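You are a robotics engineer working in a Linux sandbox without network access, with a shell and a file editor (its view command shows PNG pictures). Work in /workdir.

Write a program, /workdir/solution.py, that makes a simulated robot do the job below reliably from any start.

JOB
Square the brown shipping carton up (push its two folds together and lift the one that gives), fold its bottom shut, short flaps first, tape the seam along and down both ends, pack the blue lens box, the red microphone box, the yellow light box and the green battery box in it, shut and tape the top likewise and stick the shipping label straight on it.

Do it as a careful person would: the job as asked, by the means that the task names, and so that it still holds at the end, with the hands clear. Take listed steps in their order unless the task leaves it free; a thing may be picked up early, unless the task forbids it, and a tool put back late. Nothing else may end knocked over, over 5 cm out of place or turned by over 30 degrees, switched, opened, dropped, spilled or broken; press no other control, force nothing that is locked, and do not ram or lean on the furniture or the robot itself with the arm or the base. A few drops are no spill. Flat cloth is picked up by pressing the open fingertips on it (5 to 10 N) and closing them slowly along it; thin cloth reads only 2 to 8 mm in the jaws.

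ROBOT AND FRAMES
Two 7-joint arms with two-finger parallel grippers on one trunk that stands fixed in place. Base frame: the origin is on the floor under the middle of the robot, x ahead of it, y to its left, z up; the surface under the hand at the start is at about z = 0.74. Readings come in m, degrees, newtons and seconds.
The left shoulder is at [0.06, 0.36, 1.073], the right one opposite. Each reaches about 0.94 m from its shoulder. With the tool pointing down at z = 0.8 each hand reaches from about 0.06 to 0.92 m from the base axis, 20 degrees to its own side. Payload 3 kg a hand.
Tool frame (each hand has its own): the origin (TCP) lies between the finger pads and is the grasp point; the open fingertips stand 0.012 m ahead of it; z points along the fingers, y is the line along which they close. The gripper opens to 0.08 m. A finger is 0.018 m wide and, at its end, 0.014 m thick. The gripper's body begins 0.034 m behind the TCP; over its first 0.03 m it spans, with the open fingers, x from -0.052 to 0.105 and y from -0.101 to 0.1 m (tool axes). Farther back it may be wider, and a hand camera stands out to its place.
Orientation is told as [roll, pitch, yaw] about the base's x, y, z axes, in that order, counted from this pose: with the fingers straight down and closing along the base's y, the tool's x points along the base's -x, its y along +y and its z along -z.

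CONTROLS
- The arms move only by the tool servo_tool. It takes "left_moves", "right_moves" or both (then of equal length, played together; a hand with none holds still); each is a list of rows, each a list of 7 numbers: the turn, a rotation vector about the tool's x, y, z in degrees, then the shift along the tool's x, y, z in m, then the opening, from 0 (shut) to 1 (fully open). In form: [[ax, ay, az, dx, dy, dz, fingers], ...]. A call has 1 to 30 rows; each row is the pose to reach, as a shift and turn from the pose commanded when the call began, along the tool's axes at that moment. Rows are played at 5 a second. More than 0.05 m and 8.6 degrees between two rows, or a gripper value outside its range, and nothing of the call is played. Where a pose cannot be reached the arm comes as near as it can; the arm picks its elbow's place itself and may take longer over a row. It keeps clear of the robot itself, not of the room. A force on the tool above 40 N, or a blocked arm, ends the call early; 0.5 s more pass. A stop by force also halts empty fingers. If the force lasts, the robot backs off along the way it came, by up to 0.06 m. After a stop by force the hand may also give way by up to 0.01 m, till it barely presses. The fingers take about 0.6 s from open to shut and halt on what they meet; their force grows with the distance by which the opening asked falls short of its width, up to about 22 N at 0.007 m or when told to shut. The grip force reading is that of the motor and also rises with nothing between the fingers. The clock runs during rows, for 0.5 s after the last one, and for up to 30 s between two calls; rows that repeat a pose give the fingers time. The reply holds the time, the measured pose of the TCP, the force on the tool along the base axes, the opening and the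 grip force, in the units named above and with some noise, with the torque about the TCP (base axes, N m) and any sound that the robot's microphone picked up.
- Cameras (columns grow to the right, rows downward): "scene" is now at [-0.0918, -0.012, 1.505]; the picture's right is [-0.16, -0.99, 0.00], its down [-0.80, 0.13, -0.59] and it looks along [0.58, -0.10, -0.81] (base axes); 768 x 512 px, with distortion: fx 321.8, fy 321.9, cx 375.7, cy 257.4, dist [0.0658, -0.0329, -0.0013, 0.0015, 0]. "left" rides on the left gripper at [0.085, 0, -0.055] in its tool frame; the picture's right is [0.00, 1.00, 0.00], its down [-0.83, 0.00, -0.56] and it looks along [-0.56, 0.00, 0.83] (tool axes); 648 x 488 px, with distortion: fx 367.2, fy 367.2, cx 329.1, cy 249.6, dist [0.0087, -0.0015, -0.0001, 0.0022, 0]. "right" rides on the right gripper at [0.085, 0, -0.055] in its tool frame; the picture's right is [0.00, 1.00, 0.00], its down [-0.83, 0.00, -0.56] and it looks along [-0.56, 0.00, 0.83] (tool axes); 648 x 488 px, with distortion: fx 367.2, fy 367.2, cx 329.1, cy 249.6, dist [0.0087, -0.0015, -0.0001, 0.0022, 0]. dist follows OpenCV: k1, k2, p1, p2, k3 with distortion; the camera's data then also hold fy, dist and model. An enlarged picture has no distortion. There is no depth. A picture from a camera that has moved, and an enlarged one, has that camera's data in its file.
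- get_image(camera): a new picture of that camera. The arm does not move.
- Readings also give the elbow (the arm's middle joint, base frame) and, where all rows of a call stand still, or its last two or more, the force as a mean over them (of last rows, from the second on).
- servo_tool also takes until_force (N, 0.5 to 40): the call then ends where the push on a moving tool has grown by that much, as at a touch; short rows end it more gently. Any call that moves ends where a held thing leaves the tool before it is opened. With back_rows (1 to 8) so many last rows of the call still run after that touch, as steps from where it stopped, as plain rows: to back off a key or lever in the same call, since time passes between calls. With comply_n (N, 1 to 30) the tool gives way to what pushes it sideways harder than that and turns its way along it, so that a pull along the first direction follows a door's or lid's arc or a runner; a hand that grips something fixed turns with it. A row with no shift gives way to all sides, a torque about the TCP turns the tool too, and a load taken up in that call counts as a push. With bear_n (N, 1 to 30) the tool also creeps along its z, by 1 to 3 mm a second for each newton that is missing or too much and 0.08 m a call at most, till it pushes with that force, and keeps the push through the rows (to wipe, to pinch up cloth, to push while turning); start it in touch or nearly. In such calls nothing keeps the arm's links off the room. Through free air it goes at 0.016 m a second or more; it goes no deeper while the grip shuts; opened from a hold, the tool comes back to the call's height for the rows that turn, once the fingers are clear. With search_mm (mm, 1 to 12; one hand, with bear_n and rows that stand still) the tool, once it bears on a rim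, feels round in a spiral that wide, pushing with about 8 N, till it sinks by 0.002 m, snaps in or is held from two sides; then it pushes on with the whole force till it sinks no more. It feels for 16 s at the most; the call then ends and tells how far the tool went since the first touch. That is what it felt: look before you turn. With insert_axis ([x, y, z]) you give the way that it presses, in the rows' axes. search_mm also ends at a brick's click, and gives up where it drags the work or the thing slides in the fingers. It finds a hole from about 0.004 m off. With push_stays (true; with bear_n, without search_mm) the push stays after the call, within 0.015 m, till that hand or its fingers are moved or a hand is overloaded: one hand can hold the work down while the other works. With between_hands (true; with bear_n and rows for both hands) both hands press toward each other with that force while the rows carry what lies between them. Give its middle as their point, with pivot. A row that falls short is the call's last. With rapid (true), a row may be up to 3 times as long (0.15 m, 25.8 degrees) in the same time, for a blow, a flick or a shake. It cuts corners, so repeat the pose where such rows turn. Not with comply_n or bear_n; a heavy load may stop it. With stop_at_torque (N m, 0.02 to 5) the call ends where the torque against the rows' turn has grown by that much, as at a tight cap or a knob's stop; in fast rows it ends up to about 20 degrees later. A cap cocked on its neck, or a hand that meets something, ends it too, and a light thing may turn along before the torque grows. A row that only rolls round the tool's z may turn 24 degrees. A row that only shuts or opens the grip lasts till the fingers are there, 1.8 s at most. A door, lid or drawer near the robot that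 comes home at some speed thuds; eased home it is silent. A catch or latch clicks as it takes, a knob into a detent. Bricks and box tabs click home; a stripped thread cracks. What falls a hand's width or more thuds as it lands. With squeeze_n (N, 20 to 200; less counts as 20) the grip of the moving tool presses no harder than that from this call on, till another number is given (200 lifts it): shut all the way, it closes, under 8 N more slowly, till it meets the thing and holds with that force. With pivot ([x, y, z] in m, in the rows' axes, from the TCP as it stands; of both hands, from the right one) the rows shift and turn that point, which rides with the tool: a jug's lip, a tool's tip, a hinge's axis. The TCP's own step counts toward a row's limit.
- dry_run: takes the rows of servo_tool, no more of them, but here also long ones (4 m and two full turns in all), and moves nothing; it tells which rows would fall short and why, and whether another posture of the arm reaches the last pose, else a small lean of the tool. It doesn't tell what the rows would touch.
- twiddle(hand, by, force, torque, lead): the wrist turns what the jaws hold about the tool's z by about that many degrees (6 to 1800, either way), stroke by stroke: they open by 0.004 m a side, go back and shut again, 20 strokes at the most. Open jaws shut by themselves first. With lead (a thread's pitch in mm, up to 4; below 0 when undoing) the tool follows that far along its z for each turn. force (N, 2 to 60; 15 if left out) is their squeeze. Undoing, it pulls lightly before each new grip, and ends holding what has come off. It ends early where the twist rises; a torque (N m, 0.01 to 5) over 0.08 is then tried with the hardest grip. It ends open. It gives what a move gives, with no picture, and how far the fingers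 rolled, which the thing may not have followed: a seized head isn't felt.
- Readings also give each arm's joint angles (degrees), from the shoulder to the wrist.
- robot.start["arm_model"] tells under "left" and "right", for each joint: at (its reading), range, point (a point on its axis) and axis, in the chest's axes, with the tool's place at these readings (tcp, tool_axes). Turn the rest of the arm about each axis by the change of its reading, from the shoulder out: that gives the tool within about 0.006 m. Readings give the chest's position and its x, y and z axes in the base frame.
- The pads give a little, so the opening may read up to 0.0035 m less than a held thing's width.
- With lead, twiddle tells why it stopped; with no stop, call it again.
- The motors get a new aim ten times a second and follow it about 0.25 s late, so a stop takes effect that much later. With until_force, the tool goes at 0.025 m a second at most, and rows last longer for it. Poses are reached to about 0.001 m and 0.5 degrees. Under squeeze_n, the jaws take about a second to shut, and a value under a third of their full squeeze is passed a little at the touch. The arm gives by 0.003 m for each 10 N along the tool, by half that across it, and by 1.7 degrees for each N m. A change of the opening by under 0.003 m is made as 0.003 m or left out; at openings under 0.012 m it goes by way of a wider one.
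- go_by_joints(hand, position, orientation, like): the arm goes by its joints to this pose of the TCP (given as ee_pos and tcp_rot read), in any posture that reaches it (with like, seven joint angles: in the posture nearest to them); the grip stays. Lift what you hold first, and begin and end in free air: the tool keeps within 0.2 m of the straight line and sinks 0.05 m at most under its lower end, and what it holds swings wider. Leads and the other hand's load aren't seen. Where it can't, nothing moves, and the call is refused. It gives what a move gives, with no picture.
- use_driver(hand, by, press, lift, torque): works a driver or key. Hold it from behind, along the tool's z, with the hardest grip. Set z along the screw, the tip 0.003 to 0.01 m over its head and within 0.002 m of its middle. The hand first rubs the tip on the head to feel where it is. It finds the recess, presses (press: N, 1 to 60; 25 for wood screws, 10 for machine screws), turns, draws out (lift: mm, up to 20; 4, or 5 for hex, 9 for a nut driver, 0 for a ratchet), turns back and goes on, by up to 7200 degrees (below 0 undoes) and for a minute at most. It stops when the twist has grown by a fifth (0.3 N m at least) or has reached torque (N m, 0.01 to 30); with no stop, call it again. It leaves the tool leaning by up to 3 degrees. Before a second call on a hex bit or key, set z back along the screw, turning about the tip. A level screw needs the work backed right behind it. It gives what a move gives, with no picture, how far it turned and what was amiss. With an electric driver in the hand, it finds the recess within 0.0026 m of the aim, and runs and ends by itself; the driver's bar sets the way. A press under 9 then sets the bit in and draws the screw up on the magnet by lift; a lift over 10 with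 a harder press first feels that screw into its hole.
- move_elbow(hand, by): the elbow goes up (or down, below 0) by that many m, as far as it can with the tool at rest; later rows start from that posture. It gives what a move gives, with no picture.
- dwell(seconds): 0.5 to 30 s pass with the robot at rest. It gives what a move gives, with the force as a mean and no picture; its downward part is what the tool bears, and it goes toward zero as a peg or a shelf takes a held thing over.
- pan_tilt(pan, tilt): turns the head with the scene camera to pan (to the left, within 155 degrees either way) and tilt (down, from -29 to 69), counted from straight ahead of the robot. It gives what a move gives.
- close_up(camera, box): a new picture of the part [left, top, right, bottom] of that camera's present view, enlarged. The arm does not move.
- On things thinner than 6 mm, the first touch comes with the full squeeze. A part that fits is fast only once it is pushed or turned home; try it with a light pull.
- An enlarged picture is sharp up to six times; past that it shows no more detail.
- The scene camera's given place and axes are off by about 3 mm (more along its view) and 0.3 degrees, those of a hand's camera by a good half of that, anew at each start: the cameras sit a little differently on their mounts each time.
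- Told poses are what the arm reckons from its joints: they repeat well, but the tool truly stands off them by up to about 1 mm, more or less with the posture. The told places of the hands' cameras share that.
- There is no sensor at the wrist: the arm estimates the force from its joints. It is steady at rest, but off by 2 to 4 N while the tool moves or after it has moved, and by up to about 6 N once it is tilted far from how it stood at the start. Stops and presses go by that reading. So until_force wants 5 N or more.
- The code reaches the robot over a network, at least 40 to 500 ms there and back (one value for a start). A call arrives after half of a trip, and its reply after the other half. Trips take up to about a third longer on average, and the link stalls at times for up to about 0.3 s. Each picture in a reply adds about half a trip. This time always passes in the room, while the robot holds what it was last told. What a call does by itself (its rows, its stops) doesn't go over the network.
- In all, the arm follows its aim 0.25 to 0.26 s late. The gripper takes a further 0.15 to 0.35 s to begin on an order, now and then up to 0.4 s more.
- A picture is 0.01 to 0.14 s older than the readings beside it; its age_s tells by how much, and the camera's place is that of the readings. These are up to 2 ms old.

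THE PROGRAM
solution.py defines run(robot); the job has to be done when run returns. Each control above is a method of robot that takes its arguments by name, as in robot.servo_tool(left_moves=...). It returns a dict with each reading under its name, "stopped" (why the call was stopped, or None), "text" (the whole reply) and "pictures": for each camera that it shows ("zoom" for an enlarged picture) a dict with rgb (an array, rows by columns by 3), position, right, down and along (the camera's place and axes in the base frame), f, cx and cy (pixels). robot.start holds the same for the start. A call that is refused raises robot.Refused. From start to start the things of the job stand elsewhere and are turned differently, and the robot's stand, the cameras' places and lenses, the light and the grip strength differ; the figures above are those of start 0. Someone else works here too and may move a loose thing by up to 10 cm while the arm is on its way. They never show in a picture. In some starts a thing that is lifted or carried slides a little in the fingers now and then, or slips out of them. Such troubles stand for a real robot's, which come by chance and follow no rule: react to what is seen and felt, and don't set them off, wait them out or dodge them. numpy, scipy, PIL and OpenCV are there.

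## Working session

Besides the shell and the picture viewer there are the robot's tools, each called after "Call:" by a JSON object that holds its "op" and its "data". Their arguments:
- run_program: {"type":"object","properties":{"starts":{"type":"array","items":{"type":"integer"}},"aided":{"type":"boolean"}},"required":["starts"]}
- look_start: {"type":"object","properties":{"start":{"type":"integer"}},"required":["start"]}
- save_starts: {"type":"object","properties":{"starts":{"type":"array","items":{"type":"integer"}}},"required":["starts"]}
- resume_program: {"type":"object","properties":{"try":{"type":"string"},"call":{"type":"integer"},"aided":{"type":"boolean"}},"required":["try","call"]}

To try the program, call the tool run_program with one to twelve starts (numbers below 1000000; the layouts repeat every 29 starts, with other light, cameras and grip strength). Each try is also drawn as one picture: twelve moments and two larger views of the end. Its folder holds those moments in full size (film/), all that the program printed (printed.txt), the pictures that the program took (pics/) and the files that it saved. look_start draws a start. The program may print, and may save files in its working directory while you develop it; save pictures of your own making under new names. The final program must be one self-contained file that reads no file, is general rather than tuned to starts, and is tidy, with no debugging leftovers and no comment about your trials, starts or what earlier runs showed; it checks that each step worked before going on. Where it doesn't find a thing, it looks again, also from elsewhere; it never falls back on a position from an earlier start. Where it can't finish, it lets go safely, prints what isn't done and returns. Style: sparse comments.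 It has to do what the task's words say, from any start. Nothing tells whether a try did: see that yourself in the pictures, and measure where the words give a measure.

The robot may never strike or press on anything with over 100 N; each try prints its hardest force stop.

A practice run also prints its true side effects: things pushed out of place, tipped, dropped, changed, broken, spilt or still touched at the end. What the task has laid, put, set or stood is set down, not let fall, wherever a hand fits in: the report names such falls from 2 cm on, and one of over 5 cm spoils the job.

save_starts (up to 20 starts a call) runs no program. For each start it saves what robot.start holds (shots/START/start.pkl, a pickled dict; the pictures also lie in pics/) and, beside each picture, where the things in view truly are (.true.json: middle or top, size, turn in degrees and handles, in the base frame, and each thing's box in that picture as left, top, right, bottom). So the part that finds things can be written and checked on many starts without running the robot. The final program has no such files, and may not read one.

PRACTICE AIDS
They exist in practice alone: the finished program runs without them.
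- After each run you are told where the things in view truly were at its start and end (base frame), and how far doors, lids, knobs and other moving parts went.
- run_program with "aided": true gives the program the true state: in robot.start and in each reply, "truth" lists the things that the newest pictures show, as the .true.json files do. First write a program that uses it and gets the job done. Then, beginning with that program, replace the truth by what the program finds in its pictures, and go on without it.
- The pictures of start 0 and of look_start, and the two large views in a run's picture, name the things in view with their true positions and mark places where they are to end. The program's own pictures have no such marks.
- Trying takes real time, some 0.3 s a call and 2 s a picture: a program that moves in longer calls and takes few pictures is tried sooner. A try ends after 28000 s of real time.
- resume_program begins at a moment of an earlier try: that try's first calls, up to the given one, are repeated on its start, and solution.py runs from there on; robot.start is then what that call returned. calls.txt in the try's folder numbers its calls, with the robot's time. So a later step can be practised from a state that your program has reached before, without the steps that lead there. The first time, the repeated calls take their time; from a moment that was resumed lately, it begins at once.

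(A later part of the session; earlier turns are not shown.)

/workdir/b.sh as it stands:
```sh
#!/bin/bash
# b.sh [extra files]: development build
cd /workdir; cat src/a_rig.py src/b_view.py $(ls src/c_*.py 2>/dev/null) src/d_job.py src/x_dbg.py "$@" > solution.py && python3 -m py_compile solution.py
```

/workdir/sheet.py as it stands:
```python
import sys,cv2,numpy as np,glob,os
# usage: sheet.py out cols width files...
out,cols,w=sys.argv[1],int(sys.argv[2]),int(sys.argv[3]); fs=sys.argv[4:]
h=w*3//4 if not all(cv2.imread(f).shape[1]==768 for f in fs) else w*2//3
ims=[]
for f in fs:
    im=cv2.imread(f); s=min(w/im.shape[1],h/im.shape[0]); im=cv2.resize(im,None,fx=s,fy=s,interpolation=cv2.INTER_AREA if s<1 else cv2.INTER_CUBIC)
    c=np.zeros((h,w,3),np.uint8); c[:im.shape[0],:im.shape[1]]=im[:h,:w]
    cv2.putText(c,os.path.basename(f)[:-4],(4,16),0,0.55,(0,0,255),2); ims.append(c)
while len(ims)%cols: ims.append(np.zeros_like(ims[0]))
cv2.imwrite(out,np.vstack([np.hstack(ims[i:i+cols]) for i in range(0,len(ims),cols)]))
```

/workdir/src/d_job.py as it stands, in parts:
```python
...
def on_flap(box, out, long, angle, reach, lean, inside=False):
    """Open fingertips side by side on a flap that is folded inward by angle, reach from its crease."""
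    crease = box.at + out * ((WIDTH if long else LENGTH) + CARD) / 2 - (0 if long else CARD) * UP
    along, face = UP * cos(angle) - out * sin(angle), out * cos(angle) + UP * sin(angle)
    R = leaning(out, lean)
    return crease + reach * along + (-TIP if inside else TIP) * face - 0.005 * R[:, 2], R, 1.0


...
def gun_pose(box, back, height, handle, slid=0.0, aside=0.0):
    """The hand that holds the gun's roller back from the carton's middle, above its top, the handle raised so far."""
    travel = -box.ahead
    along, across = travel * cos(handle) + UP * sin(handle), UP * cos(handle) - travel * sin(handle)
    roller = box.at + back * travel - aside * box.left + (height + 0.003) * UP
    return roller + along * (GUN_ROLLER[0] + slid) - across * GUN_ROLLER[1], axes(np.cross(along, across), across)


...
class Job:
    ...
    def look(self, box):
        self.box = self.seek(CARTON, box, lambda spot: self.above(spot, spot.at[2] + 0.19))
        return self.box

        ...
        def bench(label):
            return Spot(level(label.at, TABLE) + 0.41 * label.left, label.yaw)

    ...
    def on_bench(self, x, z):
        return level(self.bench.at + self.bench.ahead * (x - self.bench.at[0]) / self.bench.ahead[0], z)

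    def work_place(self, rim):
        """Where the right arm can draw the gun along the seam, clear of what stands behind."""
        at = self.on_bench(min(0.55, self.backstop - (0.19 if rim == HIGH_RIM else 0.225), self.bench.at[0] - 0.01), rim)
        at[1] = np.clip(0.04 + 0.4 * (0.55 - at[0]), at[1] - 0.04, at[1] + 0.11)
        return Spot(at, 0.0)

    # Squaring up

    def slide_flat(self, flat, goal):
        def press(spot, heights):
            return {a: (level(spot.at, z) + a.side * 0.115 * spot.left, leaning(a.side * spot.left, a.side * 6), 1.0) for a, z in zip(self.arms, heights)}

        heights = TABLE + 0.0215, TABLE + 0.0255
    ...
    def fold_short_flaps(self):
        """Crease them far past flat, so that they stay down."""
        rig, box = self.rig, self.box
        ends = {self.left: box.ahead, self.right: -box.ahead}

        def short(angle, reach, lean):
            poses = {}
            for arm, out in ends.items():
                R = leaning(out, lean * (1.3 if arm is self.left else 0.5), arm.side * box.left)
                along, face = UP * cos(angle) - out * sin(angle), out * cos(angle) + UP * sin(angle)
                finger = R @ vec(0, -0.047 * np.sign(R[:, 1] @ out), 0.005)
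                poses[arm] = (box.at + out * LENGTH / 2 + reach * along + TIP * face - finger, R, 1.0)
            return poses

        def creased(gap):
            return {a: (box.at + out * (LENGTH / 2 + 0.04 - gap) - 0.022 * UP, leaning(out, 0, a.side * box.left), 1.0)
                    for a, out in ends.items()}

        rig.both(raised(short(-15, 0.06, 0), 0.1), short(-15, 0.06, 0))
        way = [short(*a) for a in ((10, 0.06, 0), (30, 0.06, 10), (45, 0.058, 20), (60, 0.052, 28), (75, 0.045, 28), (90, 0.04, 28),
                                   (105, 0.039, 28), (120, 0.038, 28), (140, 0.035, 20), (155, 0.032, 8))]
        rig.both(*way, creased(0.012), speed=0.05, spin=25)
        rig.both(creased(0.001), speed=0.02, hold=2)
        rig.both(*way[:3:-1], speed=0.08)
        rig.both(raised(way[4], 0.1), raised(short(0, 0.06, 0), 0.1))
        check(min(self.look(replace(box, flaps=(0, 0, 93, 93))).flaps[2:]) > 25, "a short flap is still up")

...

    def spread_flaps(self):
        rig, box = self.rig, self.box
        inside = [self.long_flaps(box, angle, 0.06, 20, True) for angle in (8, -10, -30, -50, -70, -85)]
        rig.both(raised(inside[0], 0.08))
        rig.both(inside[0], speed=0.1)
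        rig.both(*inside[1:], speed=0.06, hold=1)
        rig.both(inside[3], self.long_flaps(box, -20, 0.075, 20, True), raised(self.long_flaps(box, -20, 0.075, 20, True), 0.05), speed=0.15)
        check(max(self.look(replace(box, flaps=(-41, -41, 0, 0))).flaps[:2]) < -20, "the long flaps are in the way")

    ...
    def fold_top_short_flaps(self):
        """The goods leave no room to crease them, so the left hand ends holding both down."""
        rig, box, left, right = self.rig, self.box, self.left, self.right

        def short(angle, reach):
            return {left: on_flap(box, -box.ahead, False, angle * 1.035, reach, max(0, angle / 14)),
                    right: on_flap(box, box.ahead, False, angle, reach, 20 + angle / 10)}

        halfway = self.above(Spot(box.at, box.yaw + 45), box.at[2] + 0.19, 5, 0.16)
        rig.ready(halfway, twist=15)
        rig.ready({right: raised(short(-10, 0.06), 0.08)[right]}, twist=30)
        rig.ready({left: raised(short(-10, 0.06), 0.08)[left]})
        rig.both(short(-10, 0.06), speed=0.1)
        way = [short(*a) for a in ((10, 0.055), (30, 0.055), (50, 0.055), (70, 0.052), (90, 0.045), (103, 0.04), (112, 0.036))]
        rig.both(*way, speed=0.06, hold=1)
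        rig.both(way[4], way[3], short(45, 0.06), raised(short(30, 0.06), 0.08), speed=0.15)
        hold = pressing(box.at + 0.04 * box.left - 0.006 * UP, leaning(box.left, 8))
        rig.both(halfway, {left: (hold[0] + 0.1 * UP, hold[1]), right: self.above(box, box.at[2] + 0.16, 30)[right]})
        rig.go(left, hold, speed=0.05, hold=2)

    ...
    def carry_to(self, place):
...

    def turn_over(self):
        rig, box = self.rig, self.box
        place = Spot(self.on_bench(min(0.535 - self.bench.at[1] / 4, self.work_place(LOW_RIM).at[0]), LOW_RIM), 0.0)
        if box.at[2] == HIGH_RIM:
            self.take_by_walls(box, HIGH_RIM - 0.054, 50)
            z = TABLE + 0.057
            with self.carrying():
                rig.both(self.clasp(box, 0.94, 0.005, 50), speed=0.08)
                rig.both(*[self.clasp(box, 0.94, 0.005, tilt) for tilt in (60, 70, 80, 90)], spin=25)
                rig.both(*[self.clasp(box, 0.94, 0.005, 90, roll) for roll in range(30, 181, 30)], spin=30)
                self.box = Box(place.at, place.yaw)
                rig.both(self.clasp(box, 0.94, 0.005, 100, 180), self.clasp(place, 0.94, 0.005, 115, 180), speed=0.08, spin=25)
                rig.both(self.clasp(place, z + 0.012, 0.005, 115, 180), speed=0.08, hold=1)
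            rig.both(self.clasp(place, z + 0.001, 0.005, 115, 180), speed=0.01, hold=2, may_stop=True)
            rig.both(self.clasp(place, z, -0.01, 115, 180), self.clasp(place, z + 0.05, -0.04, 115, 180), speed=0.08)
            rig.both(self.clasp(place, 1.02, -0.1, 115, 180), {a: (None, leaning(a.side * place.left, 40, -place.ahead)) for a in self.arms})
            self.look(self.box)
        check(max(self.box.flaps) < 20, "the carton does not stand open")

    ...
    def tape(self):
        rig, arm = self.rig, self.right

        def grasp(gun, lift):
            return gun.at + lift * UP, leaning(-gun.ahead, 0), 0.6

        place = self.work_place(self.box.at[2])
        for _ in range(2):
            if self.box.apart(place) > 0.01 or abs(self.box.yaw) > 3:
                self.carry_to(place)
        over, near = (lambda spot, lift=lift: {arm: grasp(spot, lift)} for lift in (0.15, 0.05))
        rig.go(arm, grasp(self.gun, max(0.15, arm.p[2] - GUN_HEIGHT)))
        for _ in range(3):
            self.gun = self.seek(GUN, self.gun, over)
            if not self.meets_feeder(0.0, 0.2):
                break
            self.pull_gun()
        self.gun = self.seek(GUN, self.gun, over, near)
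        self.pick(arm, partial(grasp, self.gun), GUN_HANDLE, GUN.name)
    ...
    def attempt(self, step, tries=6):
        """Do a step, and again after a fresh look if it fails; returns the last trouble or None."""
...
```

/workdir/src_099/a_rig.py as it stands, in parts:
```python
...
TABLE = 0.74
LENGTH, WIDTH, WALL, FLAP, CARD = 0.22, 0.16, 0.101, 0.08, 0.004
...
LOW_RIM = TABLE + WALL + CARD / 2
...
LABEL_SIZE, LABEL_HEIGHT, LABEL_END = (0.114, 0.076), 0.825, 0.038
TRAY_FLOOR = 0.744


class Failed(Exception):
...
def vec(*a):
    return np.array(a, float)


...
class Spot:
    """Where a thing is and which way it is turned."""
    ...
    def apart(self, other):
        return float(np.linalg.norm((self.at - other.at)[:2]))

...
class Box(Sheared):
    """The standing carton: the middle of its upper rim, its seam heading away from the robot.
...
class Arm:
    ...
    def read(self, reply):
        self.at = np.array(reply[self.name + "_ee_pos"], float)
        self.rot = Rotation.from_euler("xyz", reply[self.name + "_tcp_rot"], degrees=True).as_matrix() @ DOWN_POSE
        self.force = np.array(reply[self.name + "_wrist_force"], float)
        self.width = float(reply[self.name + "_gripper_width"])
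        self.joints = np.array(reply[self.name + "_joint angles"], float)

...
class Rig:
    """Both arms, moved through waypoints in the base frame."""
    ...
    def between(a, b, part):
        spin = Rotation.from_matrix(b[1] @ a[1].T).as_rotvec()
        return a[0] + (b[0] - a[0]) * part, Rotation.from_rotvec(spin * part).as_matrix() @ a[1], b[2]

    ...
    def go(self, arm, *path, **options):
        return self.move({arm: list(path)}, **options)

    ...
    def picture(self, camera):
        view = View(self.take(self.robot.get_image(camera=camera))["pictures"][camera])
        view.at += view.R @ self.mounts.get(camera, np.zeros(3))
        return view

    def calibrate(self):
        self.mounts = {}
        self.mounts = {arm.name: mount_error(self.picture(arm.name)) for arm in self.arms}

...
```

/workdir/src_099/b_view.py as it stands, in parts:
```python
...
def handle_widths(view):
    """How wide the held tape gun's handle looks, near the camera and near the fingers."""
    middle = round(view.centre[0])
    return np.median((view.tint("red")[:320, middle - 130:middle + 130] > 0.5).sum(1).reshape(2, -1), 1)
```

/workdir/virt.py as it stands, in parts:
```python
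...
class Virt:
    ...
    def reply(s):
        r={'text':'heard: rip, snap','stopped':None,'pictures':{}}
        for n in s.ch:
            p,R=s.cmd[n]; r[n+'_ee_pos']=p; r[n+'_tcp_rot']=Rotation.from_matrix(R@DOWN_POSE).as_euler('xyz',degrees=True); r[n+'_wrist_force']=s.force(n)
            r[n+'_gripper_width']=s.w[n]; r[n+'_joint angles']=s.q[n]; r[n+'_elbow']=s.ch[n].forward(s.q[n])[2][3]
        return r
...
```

View /workdir/runs/103_start51546/film.png

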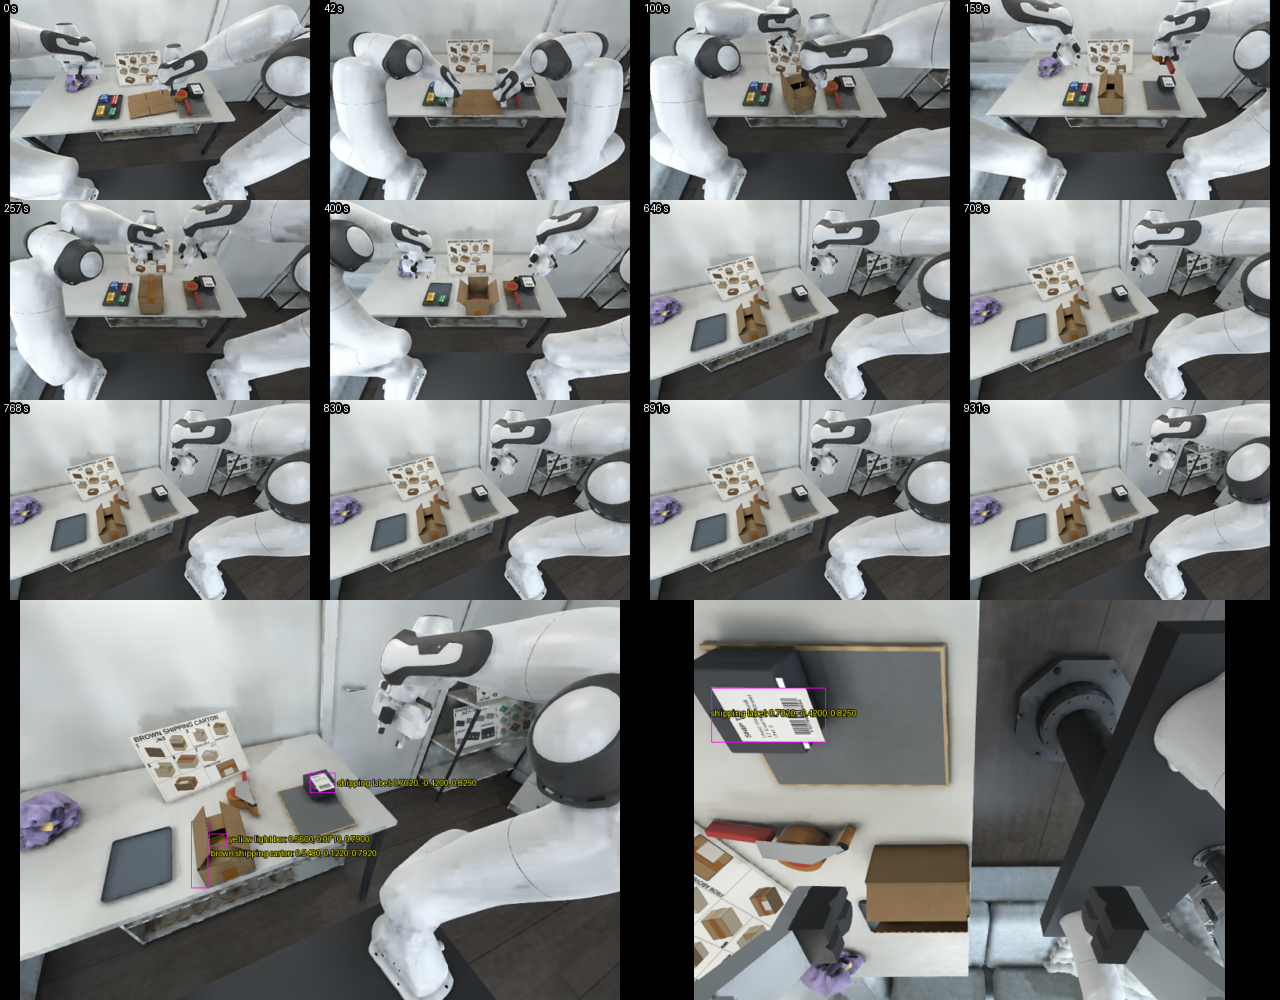

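View /workdir/runs/103_start415328/film.png

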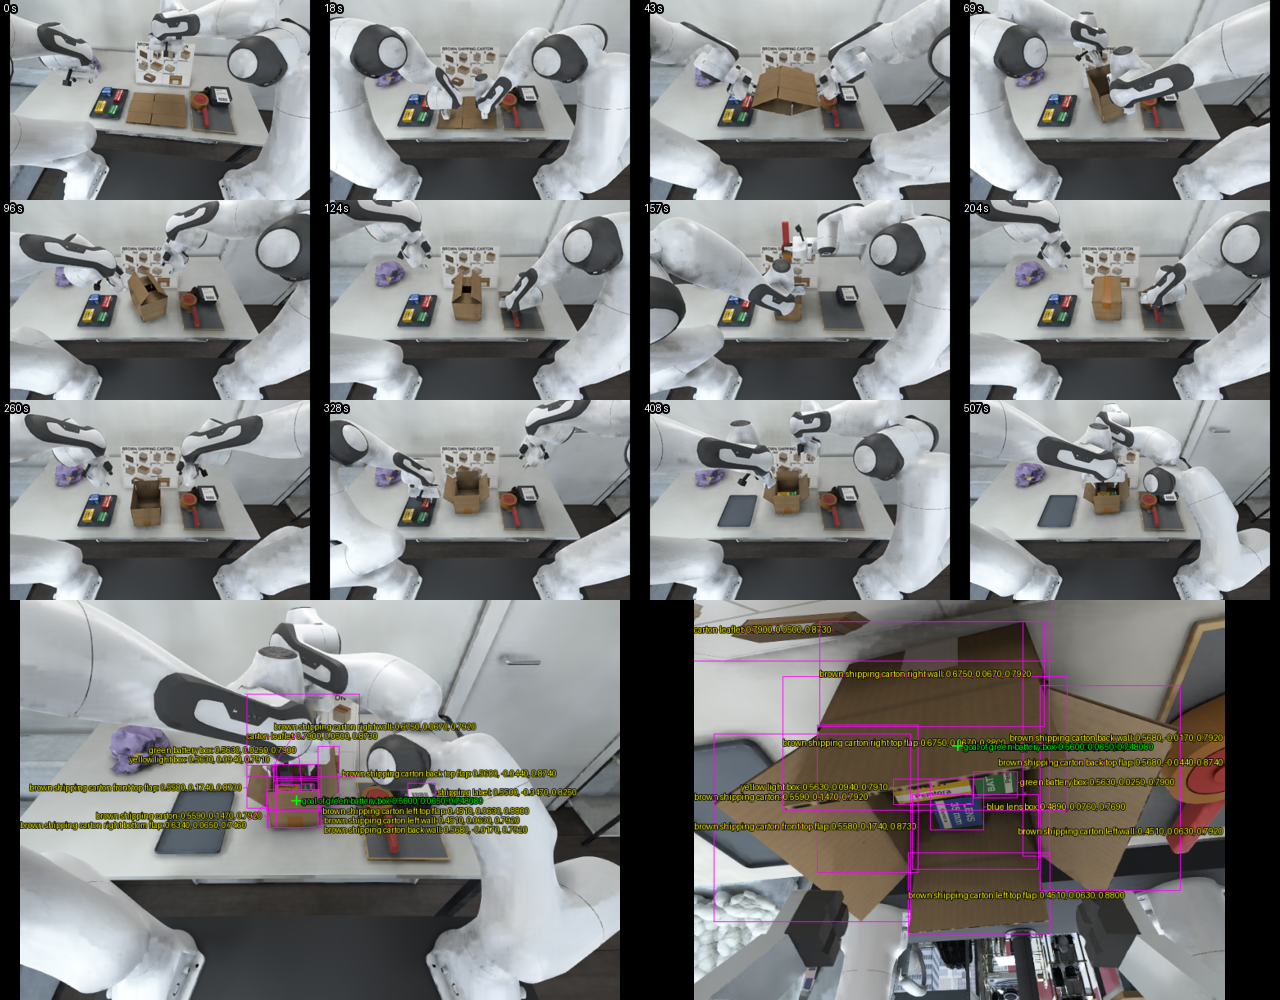

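```bash
cd /workdir; p(){ echo runs/103_start$1/pics/$2.png; }; python3 sheet.py /tmp/a.png 5 380 $(p 51546 099_right) $(p 51546 101_right) $(p 51546 111_right) $(p 51546 317_right) $(p 51546 319_right) $(p 51546 332_right) $(p 51546 352_zoom) $(p 415328 164_left) $(p 415328 172_left) $(p 415328 184_left)
```

```text
(no output)
```

View /tmp/a.png

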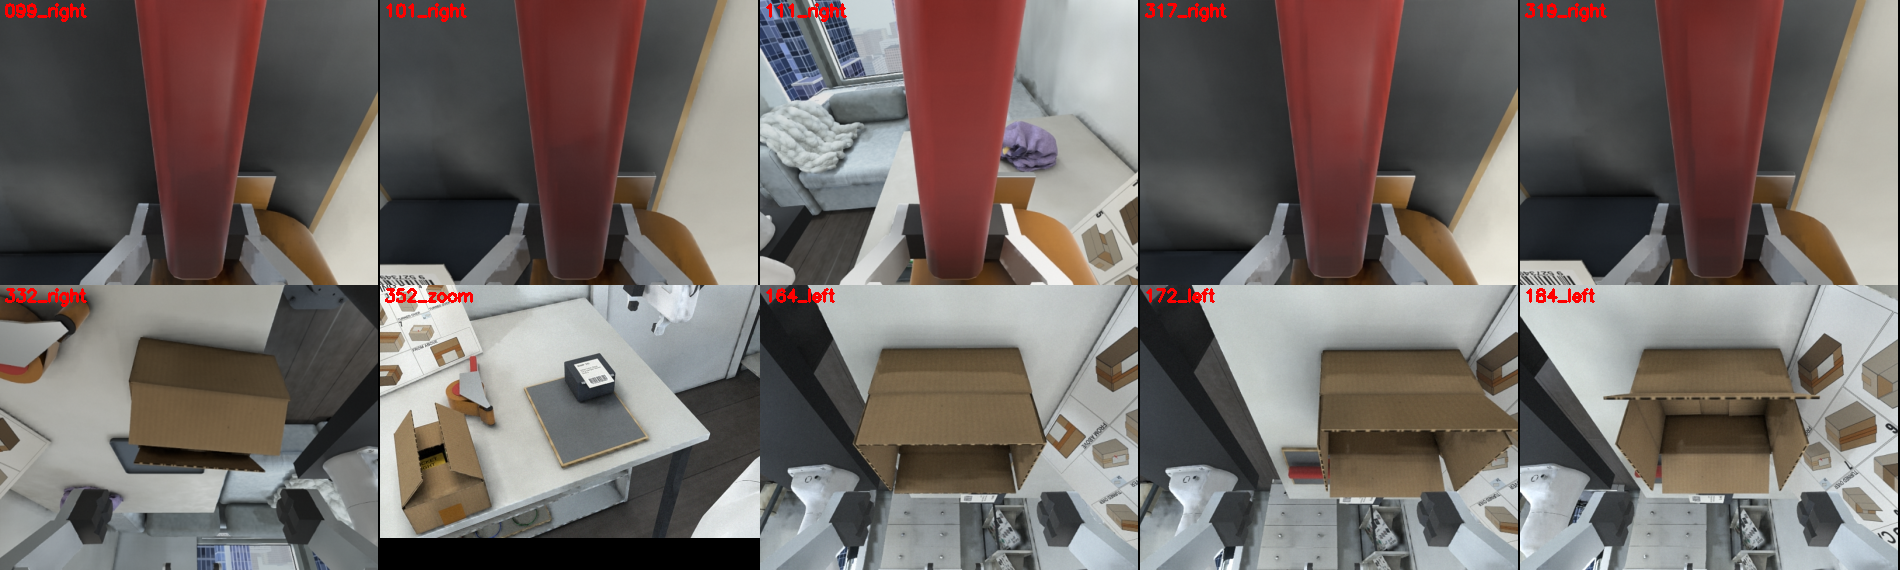

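```bash
cd /workdir; cat > dev/m1.py <<'EOF'

def run(robot):
    import pickle
    print(robot.start['text'][:900])
    job = Job(robot); rig = job.rig; arm = job.right; arm.g = 0.0
    box = job.box = Box(vec(0.548, 0.04, LOW_RIM), 0.0, 0.0, (43, 43, 90, 90))
    print(handle_widths(rig.picture('right')), [t for t in rig.reply.get('truth') or [] if 'gun' in t['name']])
    p, R = gun_pose(box, -LENGTH / 2 - 0.027, 0.1, 97)
    a = (arm.p, arm.R, 0.0); b = (p - 0.12 * box.left, R, 0.0)
    for k in range(1, 7):
        try: rig.go(arm, Rig.between(a, b, k / 6), speed=0.15, spin=30)
        except Failed as e: print('FAILED', e)
        print(k, arm.width, rig.reply['right_gripper_force'], arm.force, handle_widths(rig.picture('right')), [(t['centre'], t['yaw'], t['tilt']) for t in rig.reply.get('truth') or [] if 'gun' in t['name']])
QUIET = False
EOF
./b.sh dev/m1.py
```

```text
(no output)
```

```bash
cd /workdir; cp -r src src_102; python3 - <<'EOF'
p='src/d_job.py'; s=open(p).read()
def sub(a,b,n=1):
    global s
    assert s.count(a)==n,(a,s.count(a)); s=s.replace(a,b)
sub('''        return Spot(at, 0.0)

    # Squaring up
''','''        return Spot(at, 0.0)

    def packing_place(self):
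        """Midway between the tray and the tools, with the far flap within the right arm's reach."""
        return Spot(self.on_bench(min(FAR_LIMIT - self.bench.at[1] / 4, self.work_place(LOW_RIM).at[0]), LOW_RIM), 0.0)

    # Squaring up
''')
sub('''        rig, box = self.rig, self.box
        place = Spot(self.on_bench(min(0.535 - self.bench.at[1] / 4, self.work_place(LOW_RIM).at[0]), LOW_RIM), 0.0)
''','''        rig, box, place = self.rig, self.box, self.packing_place()
''')
sub('''    def spread_flaps(self):
        rig, box = self.rig, self.box
''','''    def spread_flaps(self):
        if min(self.box.flaps[:2]) > -15:
            self.bring_to(self.packing_place(), 0.025, 8)
        rig, box = self.rig, self.box
''')
sub('''    def turn_over(self):
''','''    def bring_to(self, place, distance, angle):
        for _ in range(2):
            if self.box.apart(place) > distance or abs(self.box.yaw - place.yaw) > angle:
                self.carry_to(place)

    def turn_over(self):
''')
sub('''        place = self.work_place(self.box.at[2])
        for _ in range(2):
            if self.box.apart(place) > 0.01 or abs(self.box.yaw) > 3:
                self.carry_to(place)
''','''        self.bring_to(self.work_place(self.box.at[2]), 0.01, 3)
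''')
sub('''        rig, box, left, right = self.rig, self.box, self.left, self.right

        def short(angle, reach):
            return {left: on_flap(box, -box.ahead, False, angle * 1.035, reach, max(0, angle / 14)),
                    right: on_flap(box, box.ahead, False, angle, reach, 20 + angle / 10)}
''','''        rig, box, left, right = self.rig, self.box, self.left, self.right
        nearer = np.clip(330 * (box.at[0] + box.at[1] / 4 - FAR_LIMIT), 0, 25)  # Both wrists lean back for reach.

        def short(angle, reach):
            return {left: on_flap(box, -box.ahead, False, angle * 1.035, reach, max(0, angle / 14) + nearer),
                    right: on_flap(box, box.ahead, False, angle, reach, 20 + angle / 10 - nearer)}
''')
open(p,'w').write(s)
p='src/a_rig.py'; s=open(p).read()
sub("TRAY_FLOOR = 0.744\n","TRAY_FLOOR = 0.744\nFAR_LIMIT = 0.535  # of the carton's middle, for folding its far top flap\n")
open(p,'w').write(s)
EOF
cat > dev/m2.py <<'EOF'

def run(robot):
    job = Job(robot); rig = job.rig
    job.label = Spot(vec(0.55, -0.347, 0.825), 0.0); job.bench = Spot(vec(0.55, 0.063, TABLE), 0.0); job.backstop = 0.70
    rig.calibrate()
    job.look(Box(vec(0.56, 0.065, LOW_RIM), 0.0))
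    print(job.box, job.packing_place())
    if MODE == 'B': job.packing_place = lambda: Spot(job.box.at, job.box.yaw)
    print(job.attempt(job.spread_flaps, 2), job.box)
    if MODE == 'B': print(job.attempt(job.fold_top, 1), job.box)
MODE = 'A'
EOF
./b.sh dev/m2.py
```

```text
(no output)
```

Call:
{"op": "resume_program", "data": {"try": "103_start415328", "call": 146, "aided": true}}

```text
start 415328: the program ran to its end; ended at 285 s after 12 calls; force stops 1, the hardest at 40 N; side effects: none; picture: runs/104_start415328/film.png
truly, at the start (base frame, m): brown shipping carton middle [0.465, 0.145, 0.742], turned -90.0 degrees; blue lens box middle [0.558, 0.437, 0.766], turned -86.0 degrees; brown shipping carton inside top [0.42, 0.145, 0.823], turned -90.0 degrees; red microphone box middle [0.532, 0.349, 0.76], turned -2.0 degrees; yellow light box middle [0.425, 0.439, 0.759], turned 3.0 degrees; green battery box middle [0.408, 0.349, 0.758], turned -5.0 degrees; shipping label middle [0.55, -0.347, 0.825], turned -90.0 degrees; carton leaflet middle [0.79, 0.05, 0.873], turned -90.0 degrees; shallow goods tray middle [0.48, 0.395, 0.747], turned -90.0 degrees; brown shipping carton back top flap middle [0.556, -0.015, 0.751], turned to 0.0 degrees (shut 90.0, open 0.0); brown shipping carton front top flap middle [0.556, 0.145, 0.742], turned to 0.0 degrees (shut 90.0, open 0.0); brown shipping carton left top flap middle [0.552, 0.175, 0.748], turned to 0.0 degrees (shut 90.0, open 0.0); brown shipping carton back wall middle [0.465, -0.015, 0.751], turned to 178.0 degrees (shut 90.0, open 0.0); brown shipping carton left wall middle [0.465, 0.175, 0.748], turned to 2.0 degrees (shut 90.0, open 0.0); red tape gun middle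 [0.49, -0.223, 0.779], turned 0.0 degrees; brown shipping carton left bottom flap middle [0.378, 0.175, 0.748], turned to 0.0 degrees (shut 90.0, open 0.0)
truly, at the end (base frame, m): brown shipping carton middle [0.559, 0.147, 0.792], turned 2.0 degrees; blue lens box middle [0.558, 0.437, 0.766], turned -86.0 degrees; red microphone box middle [0.532, 0.349, 0.76], turned -2.0 degrees; yellow light box middle [0.425, 0.439, 0.759], turned 3.0 degrees; green battery box middle [0.408, 0.349, 0.758], turned -5.0 degrees; shipping label middle [0.55, -0.347, 0.825], turned -90.0 degrees; brown shipping carton back top flap middle [0.57, -0.043, 0.874], turned to -41.2 degrees (shut 90.0, open 0.0); brown shipping carton front top flap middle [0.558, 0.174, 0.874], turned to -41.2 degrees (shut 90.0, open 0.0); brown shipping carton back wall middle [0.57, -0.017, 0.792], turned to 92.4 degrees (shut 90.0, open 0.0); brown shipping carton left top flap middle [0.452, 0.062, 0.88], turned to 0.1 degrees (shut 90.0, open 0.0); brown shipping carton right top flap middle [0.676, 0.068, 0.88], turned to -0.1 degrees (shut 90.0, open 0.0); red tape gun middle [0.491, -0.223, 0.779], turned 0.0 degrees; brown shipping carton left wall middle [0.452, 0.062, 0.792], turned to 87.6 degrees (shut 90.0, open 0.0); brown shipping carton right wall middle [0.676, 0.068, 0.792], turned to 87.6 degrees (shut 90.0, open 0.0); brown shipping carton back bottom flap middle [0.568, 0.024, 0.742], turned to 90.3 degrees (shut 90.0, open 0.0); brown shipping carton front bottom flap middle [0.56, 0.106, 0.742], turned to 90.3 degrees (shut 90.0, open 0.0)
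truly, parts that move: brown shipping carton back top flap turns from 90 (shut) to 0 (open) degrees: 0 at the start, -83.4 to 0.8 on the way, -41.2 at the end; brown shipping carton front top flap turns from 90 (shut) to 0 (open) degrees: 0 at the start, -83.4 to 1.7 on the way, -41.2 at the end; brown shipping carton left top flap turns from 90 (shut) to 0 (open) degrees: 0 at the start, 0 to 0.1 on the way, 0.1 at the end; brown shipping carton back wall turns from 90 (shut) to 0 (open) degrees: 178 at the start, 45 to 178 on the way, 92.4 at the end; brown shipping carton left wall turns from 90 (shut) to 0 (open) degrees: 2 at the start, 2 to 135 on the way, 87.6 at the end; brown shipping carton left bottom flap turns from 90 (shut) to 0 (open) degrees: 0 at the start, 0 to 172 on the way, 90 at the end; brown shipping carton back bottom flap turns from 90 (shut) to 0 (open) degrees: 0 at the start, 0 to 90.4 on the way, 90.3 at the end; brown shipping carton front bottom flap turns from 90 (shut) to 0 (open) degrees: 0 at the start, 0 to 90.4 on the way, 90.3 at the end
Box(at=array([0.5624, 0.066 , 0.843 ]), yaw=np.float64(1.4785062659561703), shear=np.float64(1.7061200538522334), flaps=(-18, -18, 0.0, 0.0)) Spot(at=array([0.475, 0.063, 0.843]), yaw=0.0)
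None Box(at=array([0.5634, 0.0665, 0.843 ]), yaw=np.float64(2.0106456722832178), shear=np.float64(1.8184990664410425), flaps=(-41, -41, 0, 0))
```

```bash
cd /workdir; R=$(ls runs | tail -1); grep -v '^   q' runs/$R/log.txt | cut -c1-260; sed -i "s/^MODE = 'A'/MODE = 'B'/" dev/m2.py; ./b.sh dev/m2.py
```

```text
#1 274s __init__:667 L[0.559,0.257,1.032] F[0,1,0] w80 R[0.566,-0.123,1.033] F[1,0,1] w80  C[0.559,0.147,0.792] y1 t90 battery[0.408,0.349,0.758] y-5 t0 bbf=90 btf=-18 ftf=-17 gun[0.491,-0.223,0.779] y0 t0 label[0.55,-0.347,0.825] y-90 t0 lens[0.558,0.437,0.76
#4 275s seek:690 L[0.559,0.255,1.033] F[0,1,0] w80 R[0.56,-0.126,1.033] F[-1,-3,-1] w80  bbf=90 btf=-18 ftf=-17 lw=88
   SEE carton 0.98 from guess [2. 1. 1.] err [-1.1  1.   0.5] (array([-18., -18.,   0.,   0.]), 1.7)
#7 277s spread_flaps:908 L[0.561,0.129,0.986] F[0,1,1] w80 R[0.564,0.002,0.986] F[0,0,0] w80  bbf=90 btf=-18 fbf=90 ftf=-17 lw=88
#8 279s spread_flaps:909 L[0.561,0.13,0.906] F[0,0,0] w80 R[0.564,0.002,0.905] F[1,0,0] w80  bbf=90 btf=-18 fbf=90 ftf=-17 lw=88
#9 281s spread_flaps:910 L[0.558,0.208,0.867] F[2,-2,4] w80 R[0.567,-0.076,0.867] F[-1,4,6] w80  bbf=90 btf=-83 fbf=90 ftf=-83 lw=88
#10 283s spread_flaps:911 L[0.56,0.165,0.973] F[0,1,0] w80 R[0.566,-0.033,0.972] F[1,-1,1] w80  bbf=90 btf=-41 fbf=90 ftf=-41 lw=88
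#11 284s seek:690 L[0.557,0.256,1.033] F[-1,1,0] w80 R[0.568,-0.124,1.033] F[0,2,2] w80  bbf=90 btf=-41 ftf=-41 lw=88
   SEE carton 0.99 from guess [1. 1. 1.] err [-1.1  1.5  0. ] (array([-41, -41,   0,   0]), 1.8)
```

```bash
cd /workdir; cat dev/m2.py; cat b.sh; cat final.sh; diff -r src src_102
```

```text
def run(robot):
    job = Job(robot); rig = job.rig
    job.label = Spot(vec(0.55, -0.347, 0.825), 0.0); job.bench = Spot(vec(0.55, 0.063, TABLE), 0.0); job.backstop = 0.70
    rig.calibrate()
    job.look(Box(vec(0.56, 0.065, LOW_RIM), 0.0))
    print(job.box, job.packing_place())
    if MODE == 'B': job.packing_place = lambda: Spot(job.box.at, job.box.yaw)
    print(job.attempt(job.spread_flaps, 2), job.box)
    if MODE == 'B': print(job.attempt(job.fold_top, 1), job.box)
MODE = 'B'
#!/bin/bash
# b.sh [extra files]: development build
cd /workdir; cat src/a_rig.py src/b_view.py $(ls src/c_*.py 2>/dev/null) src/d_job.py src/x_dbg.py "$@" > solution.py && python3 -m py_compile solution.py
#!/bin/bash
# final.sh: the tidy build
cd /workdir; python3 - <<'P'
parts=[open('src/%s.py'%n).read().strip('\n') for n in ('a_rig','b_view','d_job')]
s='\n\n\n'.join(parts)+'\n'
s=s.replace('        self.score = best[1]\n','')
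open('solution.py','w').write(s)
P
python3 -m py_compile solution.py; python3 -m pyflakes solution.py 2>&1 | head; wc -l solution.py
diff -r src/a_rig.py src_102/a_rig.py
28d27
< FAR_LIMIT = 0.535  # of the carton's middle, for folding its far top flap
diff -r src/d_job.py src_102/d_job.py
124,127d123
<     def packing_place(self):
<         """Midway between the tray and the tools, with the far flap within the right arm's reach."""
<         return Spot(self.on_bench(min(FAR_LIMIT - self.bench.at[1] / 4, self.work_place(LOW_RIM).at[0]), LOW_RIM), 0.0)
< 
276,277d271
<         if min(self.box.flaps[:2]) > -15:
<             self.bring_to(self.packing_place(), 0.025, 8)
302d295
<         nearer = np.clip(330 * (box.at[0] + box.at[1] / 4 - FAR_LIMIT), 0, 25)  # Both wrists lean back for reach.
305,306c298,299
<             return {left: on_flap(box, -box.ahead, False, angle * 1.035, reach, max(0, angle / 14) + nearer),
<                     right: on_flap(box, box.ahead, False, angle, reach, 20 + angle / 10 - nearer)}
---
>             return {left: on_flap(box, -box.ahead, False, angle * 1.035, reach, max(0, angle / 14)),
>                     right: on_flap(box, box.ahead, False, angle, reach, 20 + angle / 10)}
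357,361d349
<     def bring_to(self, place, distance, angle):
<         for _ in range(2):
<             if self.box.apart(place) > distance or abs(self.box.yaw - place.yaw) > angle:
<                 self.carry_to(place)
< 
363c351,352
<         rig, box, place = self.rig, self.box, self.packing_place()
---
>         rig, box = self.rig, self.box
>         place = Spot(self.on_bench(min(0.535 - self.bench.at[1] / 4, self.work_place(LOW_RIM).at[0]), LOW_RIM), 0.0)
424c413,416
<         self.bring_to(self.work_place(self.box.at[2]), 0.01, 3)
---
>         place = self.work_place(self.box.at[2])
>         for _ in range(2):
>             if self.box.apart(place) > 0.01 or abs(self.box.yaw) > 3:
>                 self.carry_to(place)
```

```bash
cd /workdir; wc -l src/*; grep -n "def " src/d_job.py
```

```text
  334 src/a_rig.py
  294 src/b_view.py
  672 src/d_job.py
  122 src/x_dbg.py
 1422 total
1:def diagonal(angle):
6:def on_flap(box, out, long, angle, reach, lean, inside=False):
14:def pressing(point, R, opening=1.0):
18:def gun_pose(box, back, height, handle, slid=0.0, aside=0.0):
26:def pinching(spot):
32:def watching(spot):
38:    def __init__(self, robot):
45:    def above(self, spot, z, lean=20, span=0.19):
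49:    def rise(self):
52:    def stand_back(self, span=0.4):
56:    def seek(self, model, spot, *stations, twist=0.0):
78:    def look(self, box):
82:    def find_label(self, guess):
85:    def park(self, arm):
88:    def survey(self):
89:        def bench(label):
92:        def find(model, guess, radius):
115:    def on_bench(self, x, z):
118:    def work_place(self, rim):
124:    def packing_place(self):
130:    def slide_flat(self, flat, goal):
131:        def press(spot, heights):
141:    def by_folds(self, spot, angle, push, heights, tilts, roll=0):
151:    def squeeze(self, spot):
154:    def holds_carton(self):
159:    def carrying(self):
170:    def lay_out(self):
182:    def square_up(self):
191:    def open_up(self, flat):
193:        def held(angle, push, left=0.003, right=0.0085, tilts=(4, -8)):
212:    def stand_up(self, flat):
214:        def held(spot, angle, height=0.2, tilt=85, roll=90, push=0.003):
234:    def fold_short_flaps(self):
239:        def short(angle, reach, lean):
248:        def creased(gap):
261:    def fold_long_flaps(self):
267:    def long_flaps(self, box, angle, reach, lean, inside=False):
270:    def leave_flaps(self, box):
275:    def spread_flaps(self):
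286:    def fold_top(self):
299:    def fold_top_short_flaps(self):
304:        def short(angle, reach):
320:    def fold_top_long_flap(self, arm):
328:    def clasp(self, spot, z, push, tilt, roll=0):
339:    def take_by_walls(self, box, z, tilt):
346:    def carry_to(self, place):
357:    def bring_to(self, place, distance, angle):
362:    def turn_over(self):
382:    def pick(self, arm, grasp, width, name):
391:    def put_back(self, arm, grasp, height):
398:    def meets_feeder(self, back, width):
403:    def pull_gun(self):
408:        def grasp(spot, lift):
418:    def tape(self):
421:        def grasp(gun, lift):
450:    def gun_droop(self):
456:    def inspect_tape(self):
466:    def draw_tape(self):
478:    def stroke(self):
483:        def roll(*points, **options):
525:    def pack(self, item):
528:        def grasp(spot, lift):
551:    def put_in(self, item, spot):
568:    def take_label(self):
578:        def lifting(angle, opening, below=0.0):
590:    def lay_label(self):
595:        def lay(back, height):
598:        def is_laid(views):
620:    def press_label(self):
633:    def steps(self):
641:    def let_go(self):
650:    def attempt(self, step, tries=6):
664:def run(robot):
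```

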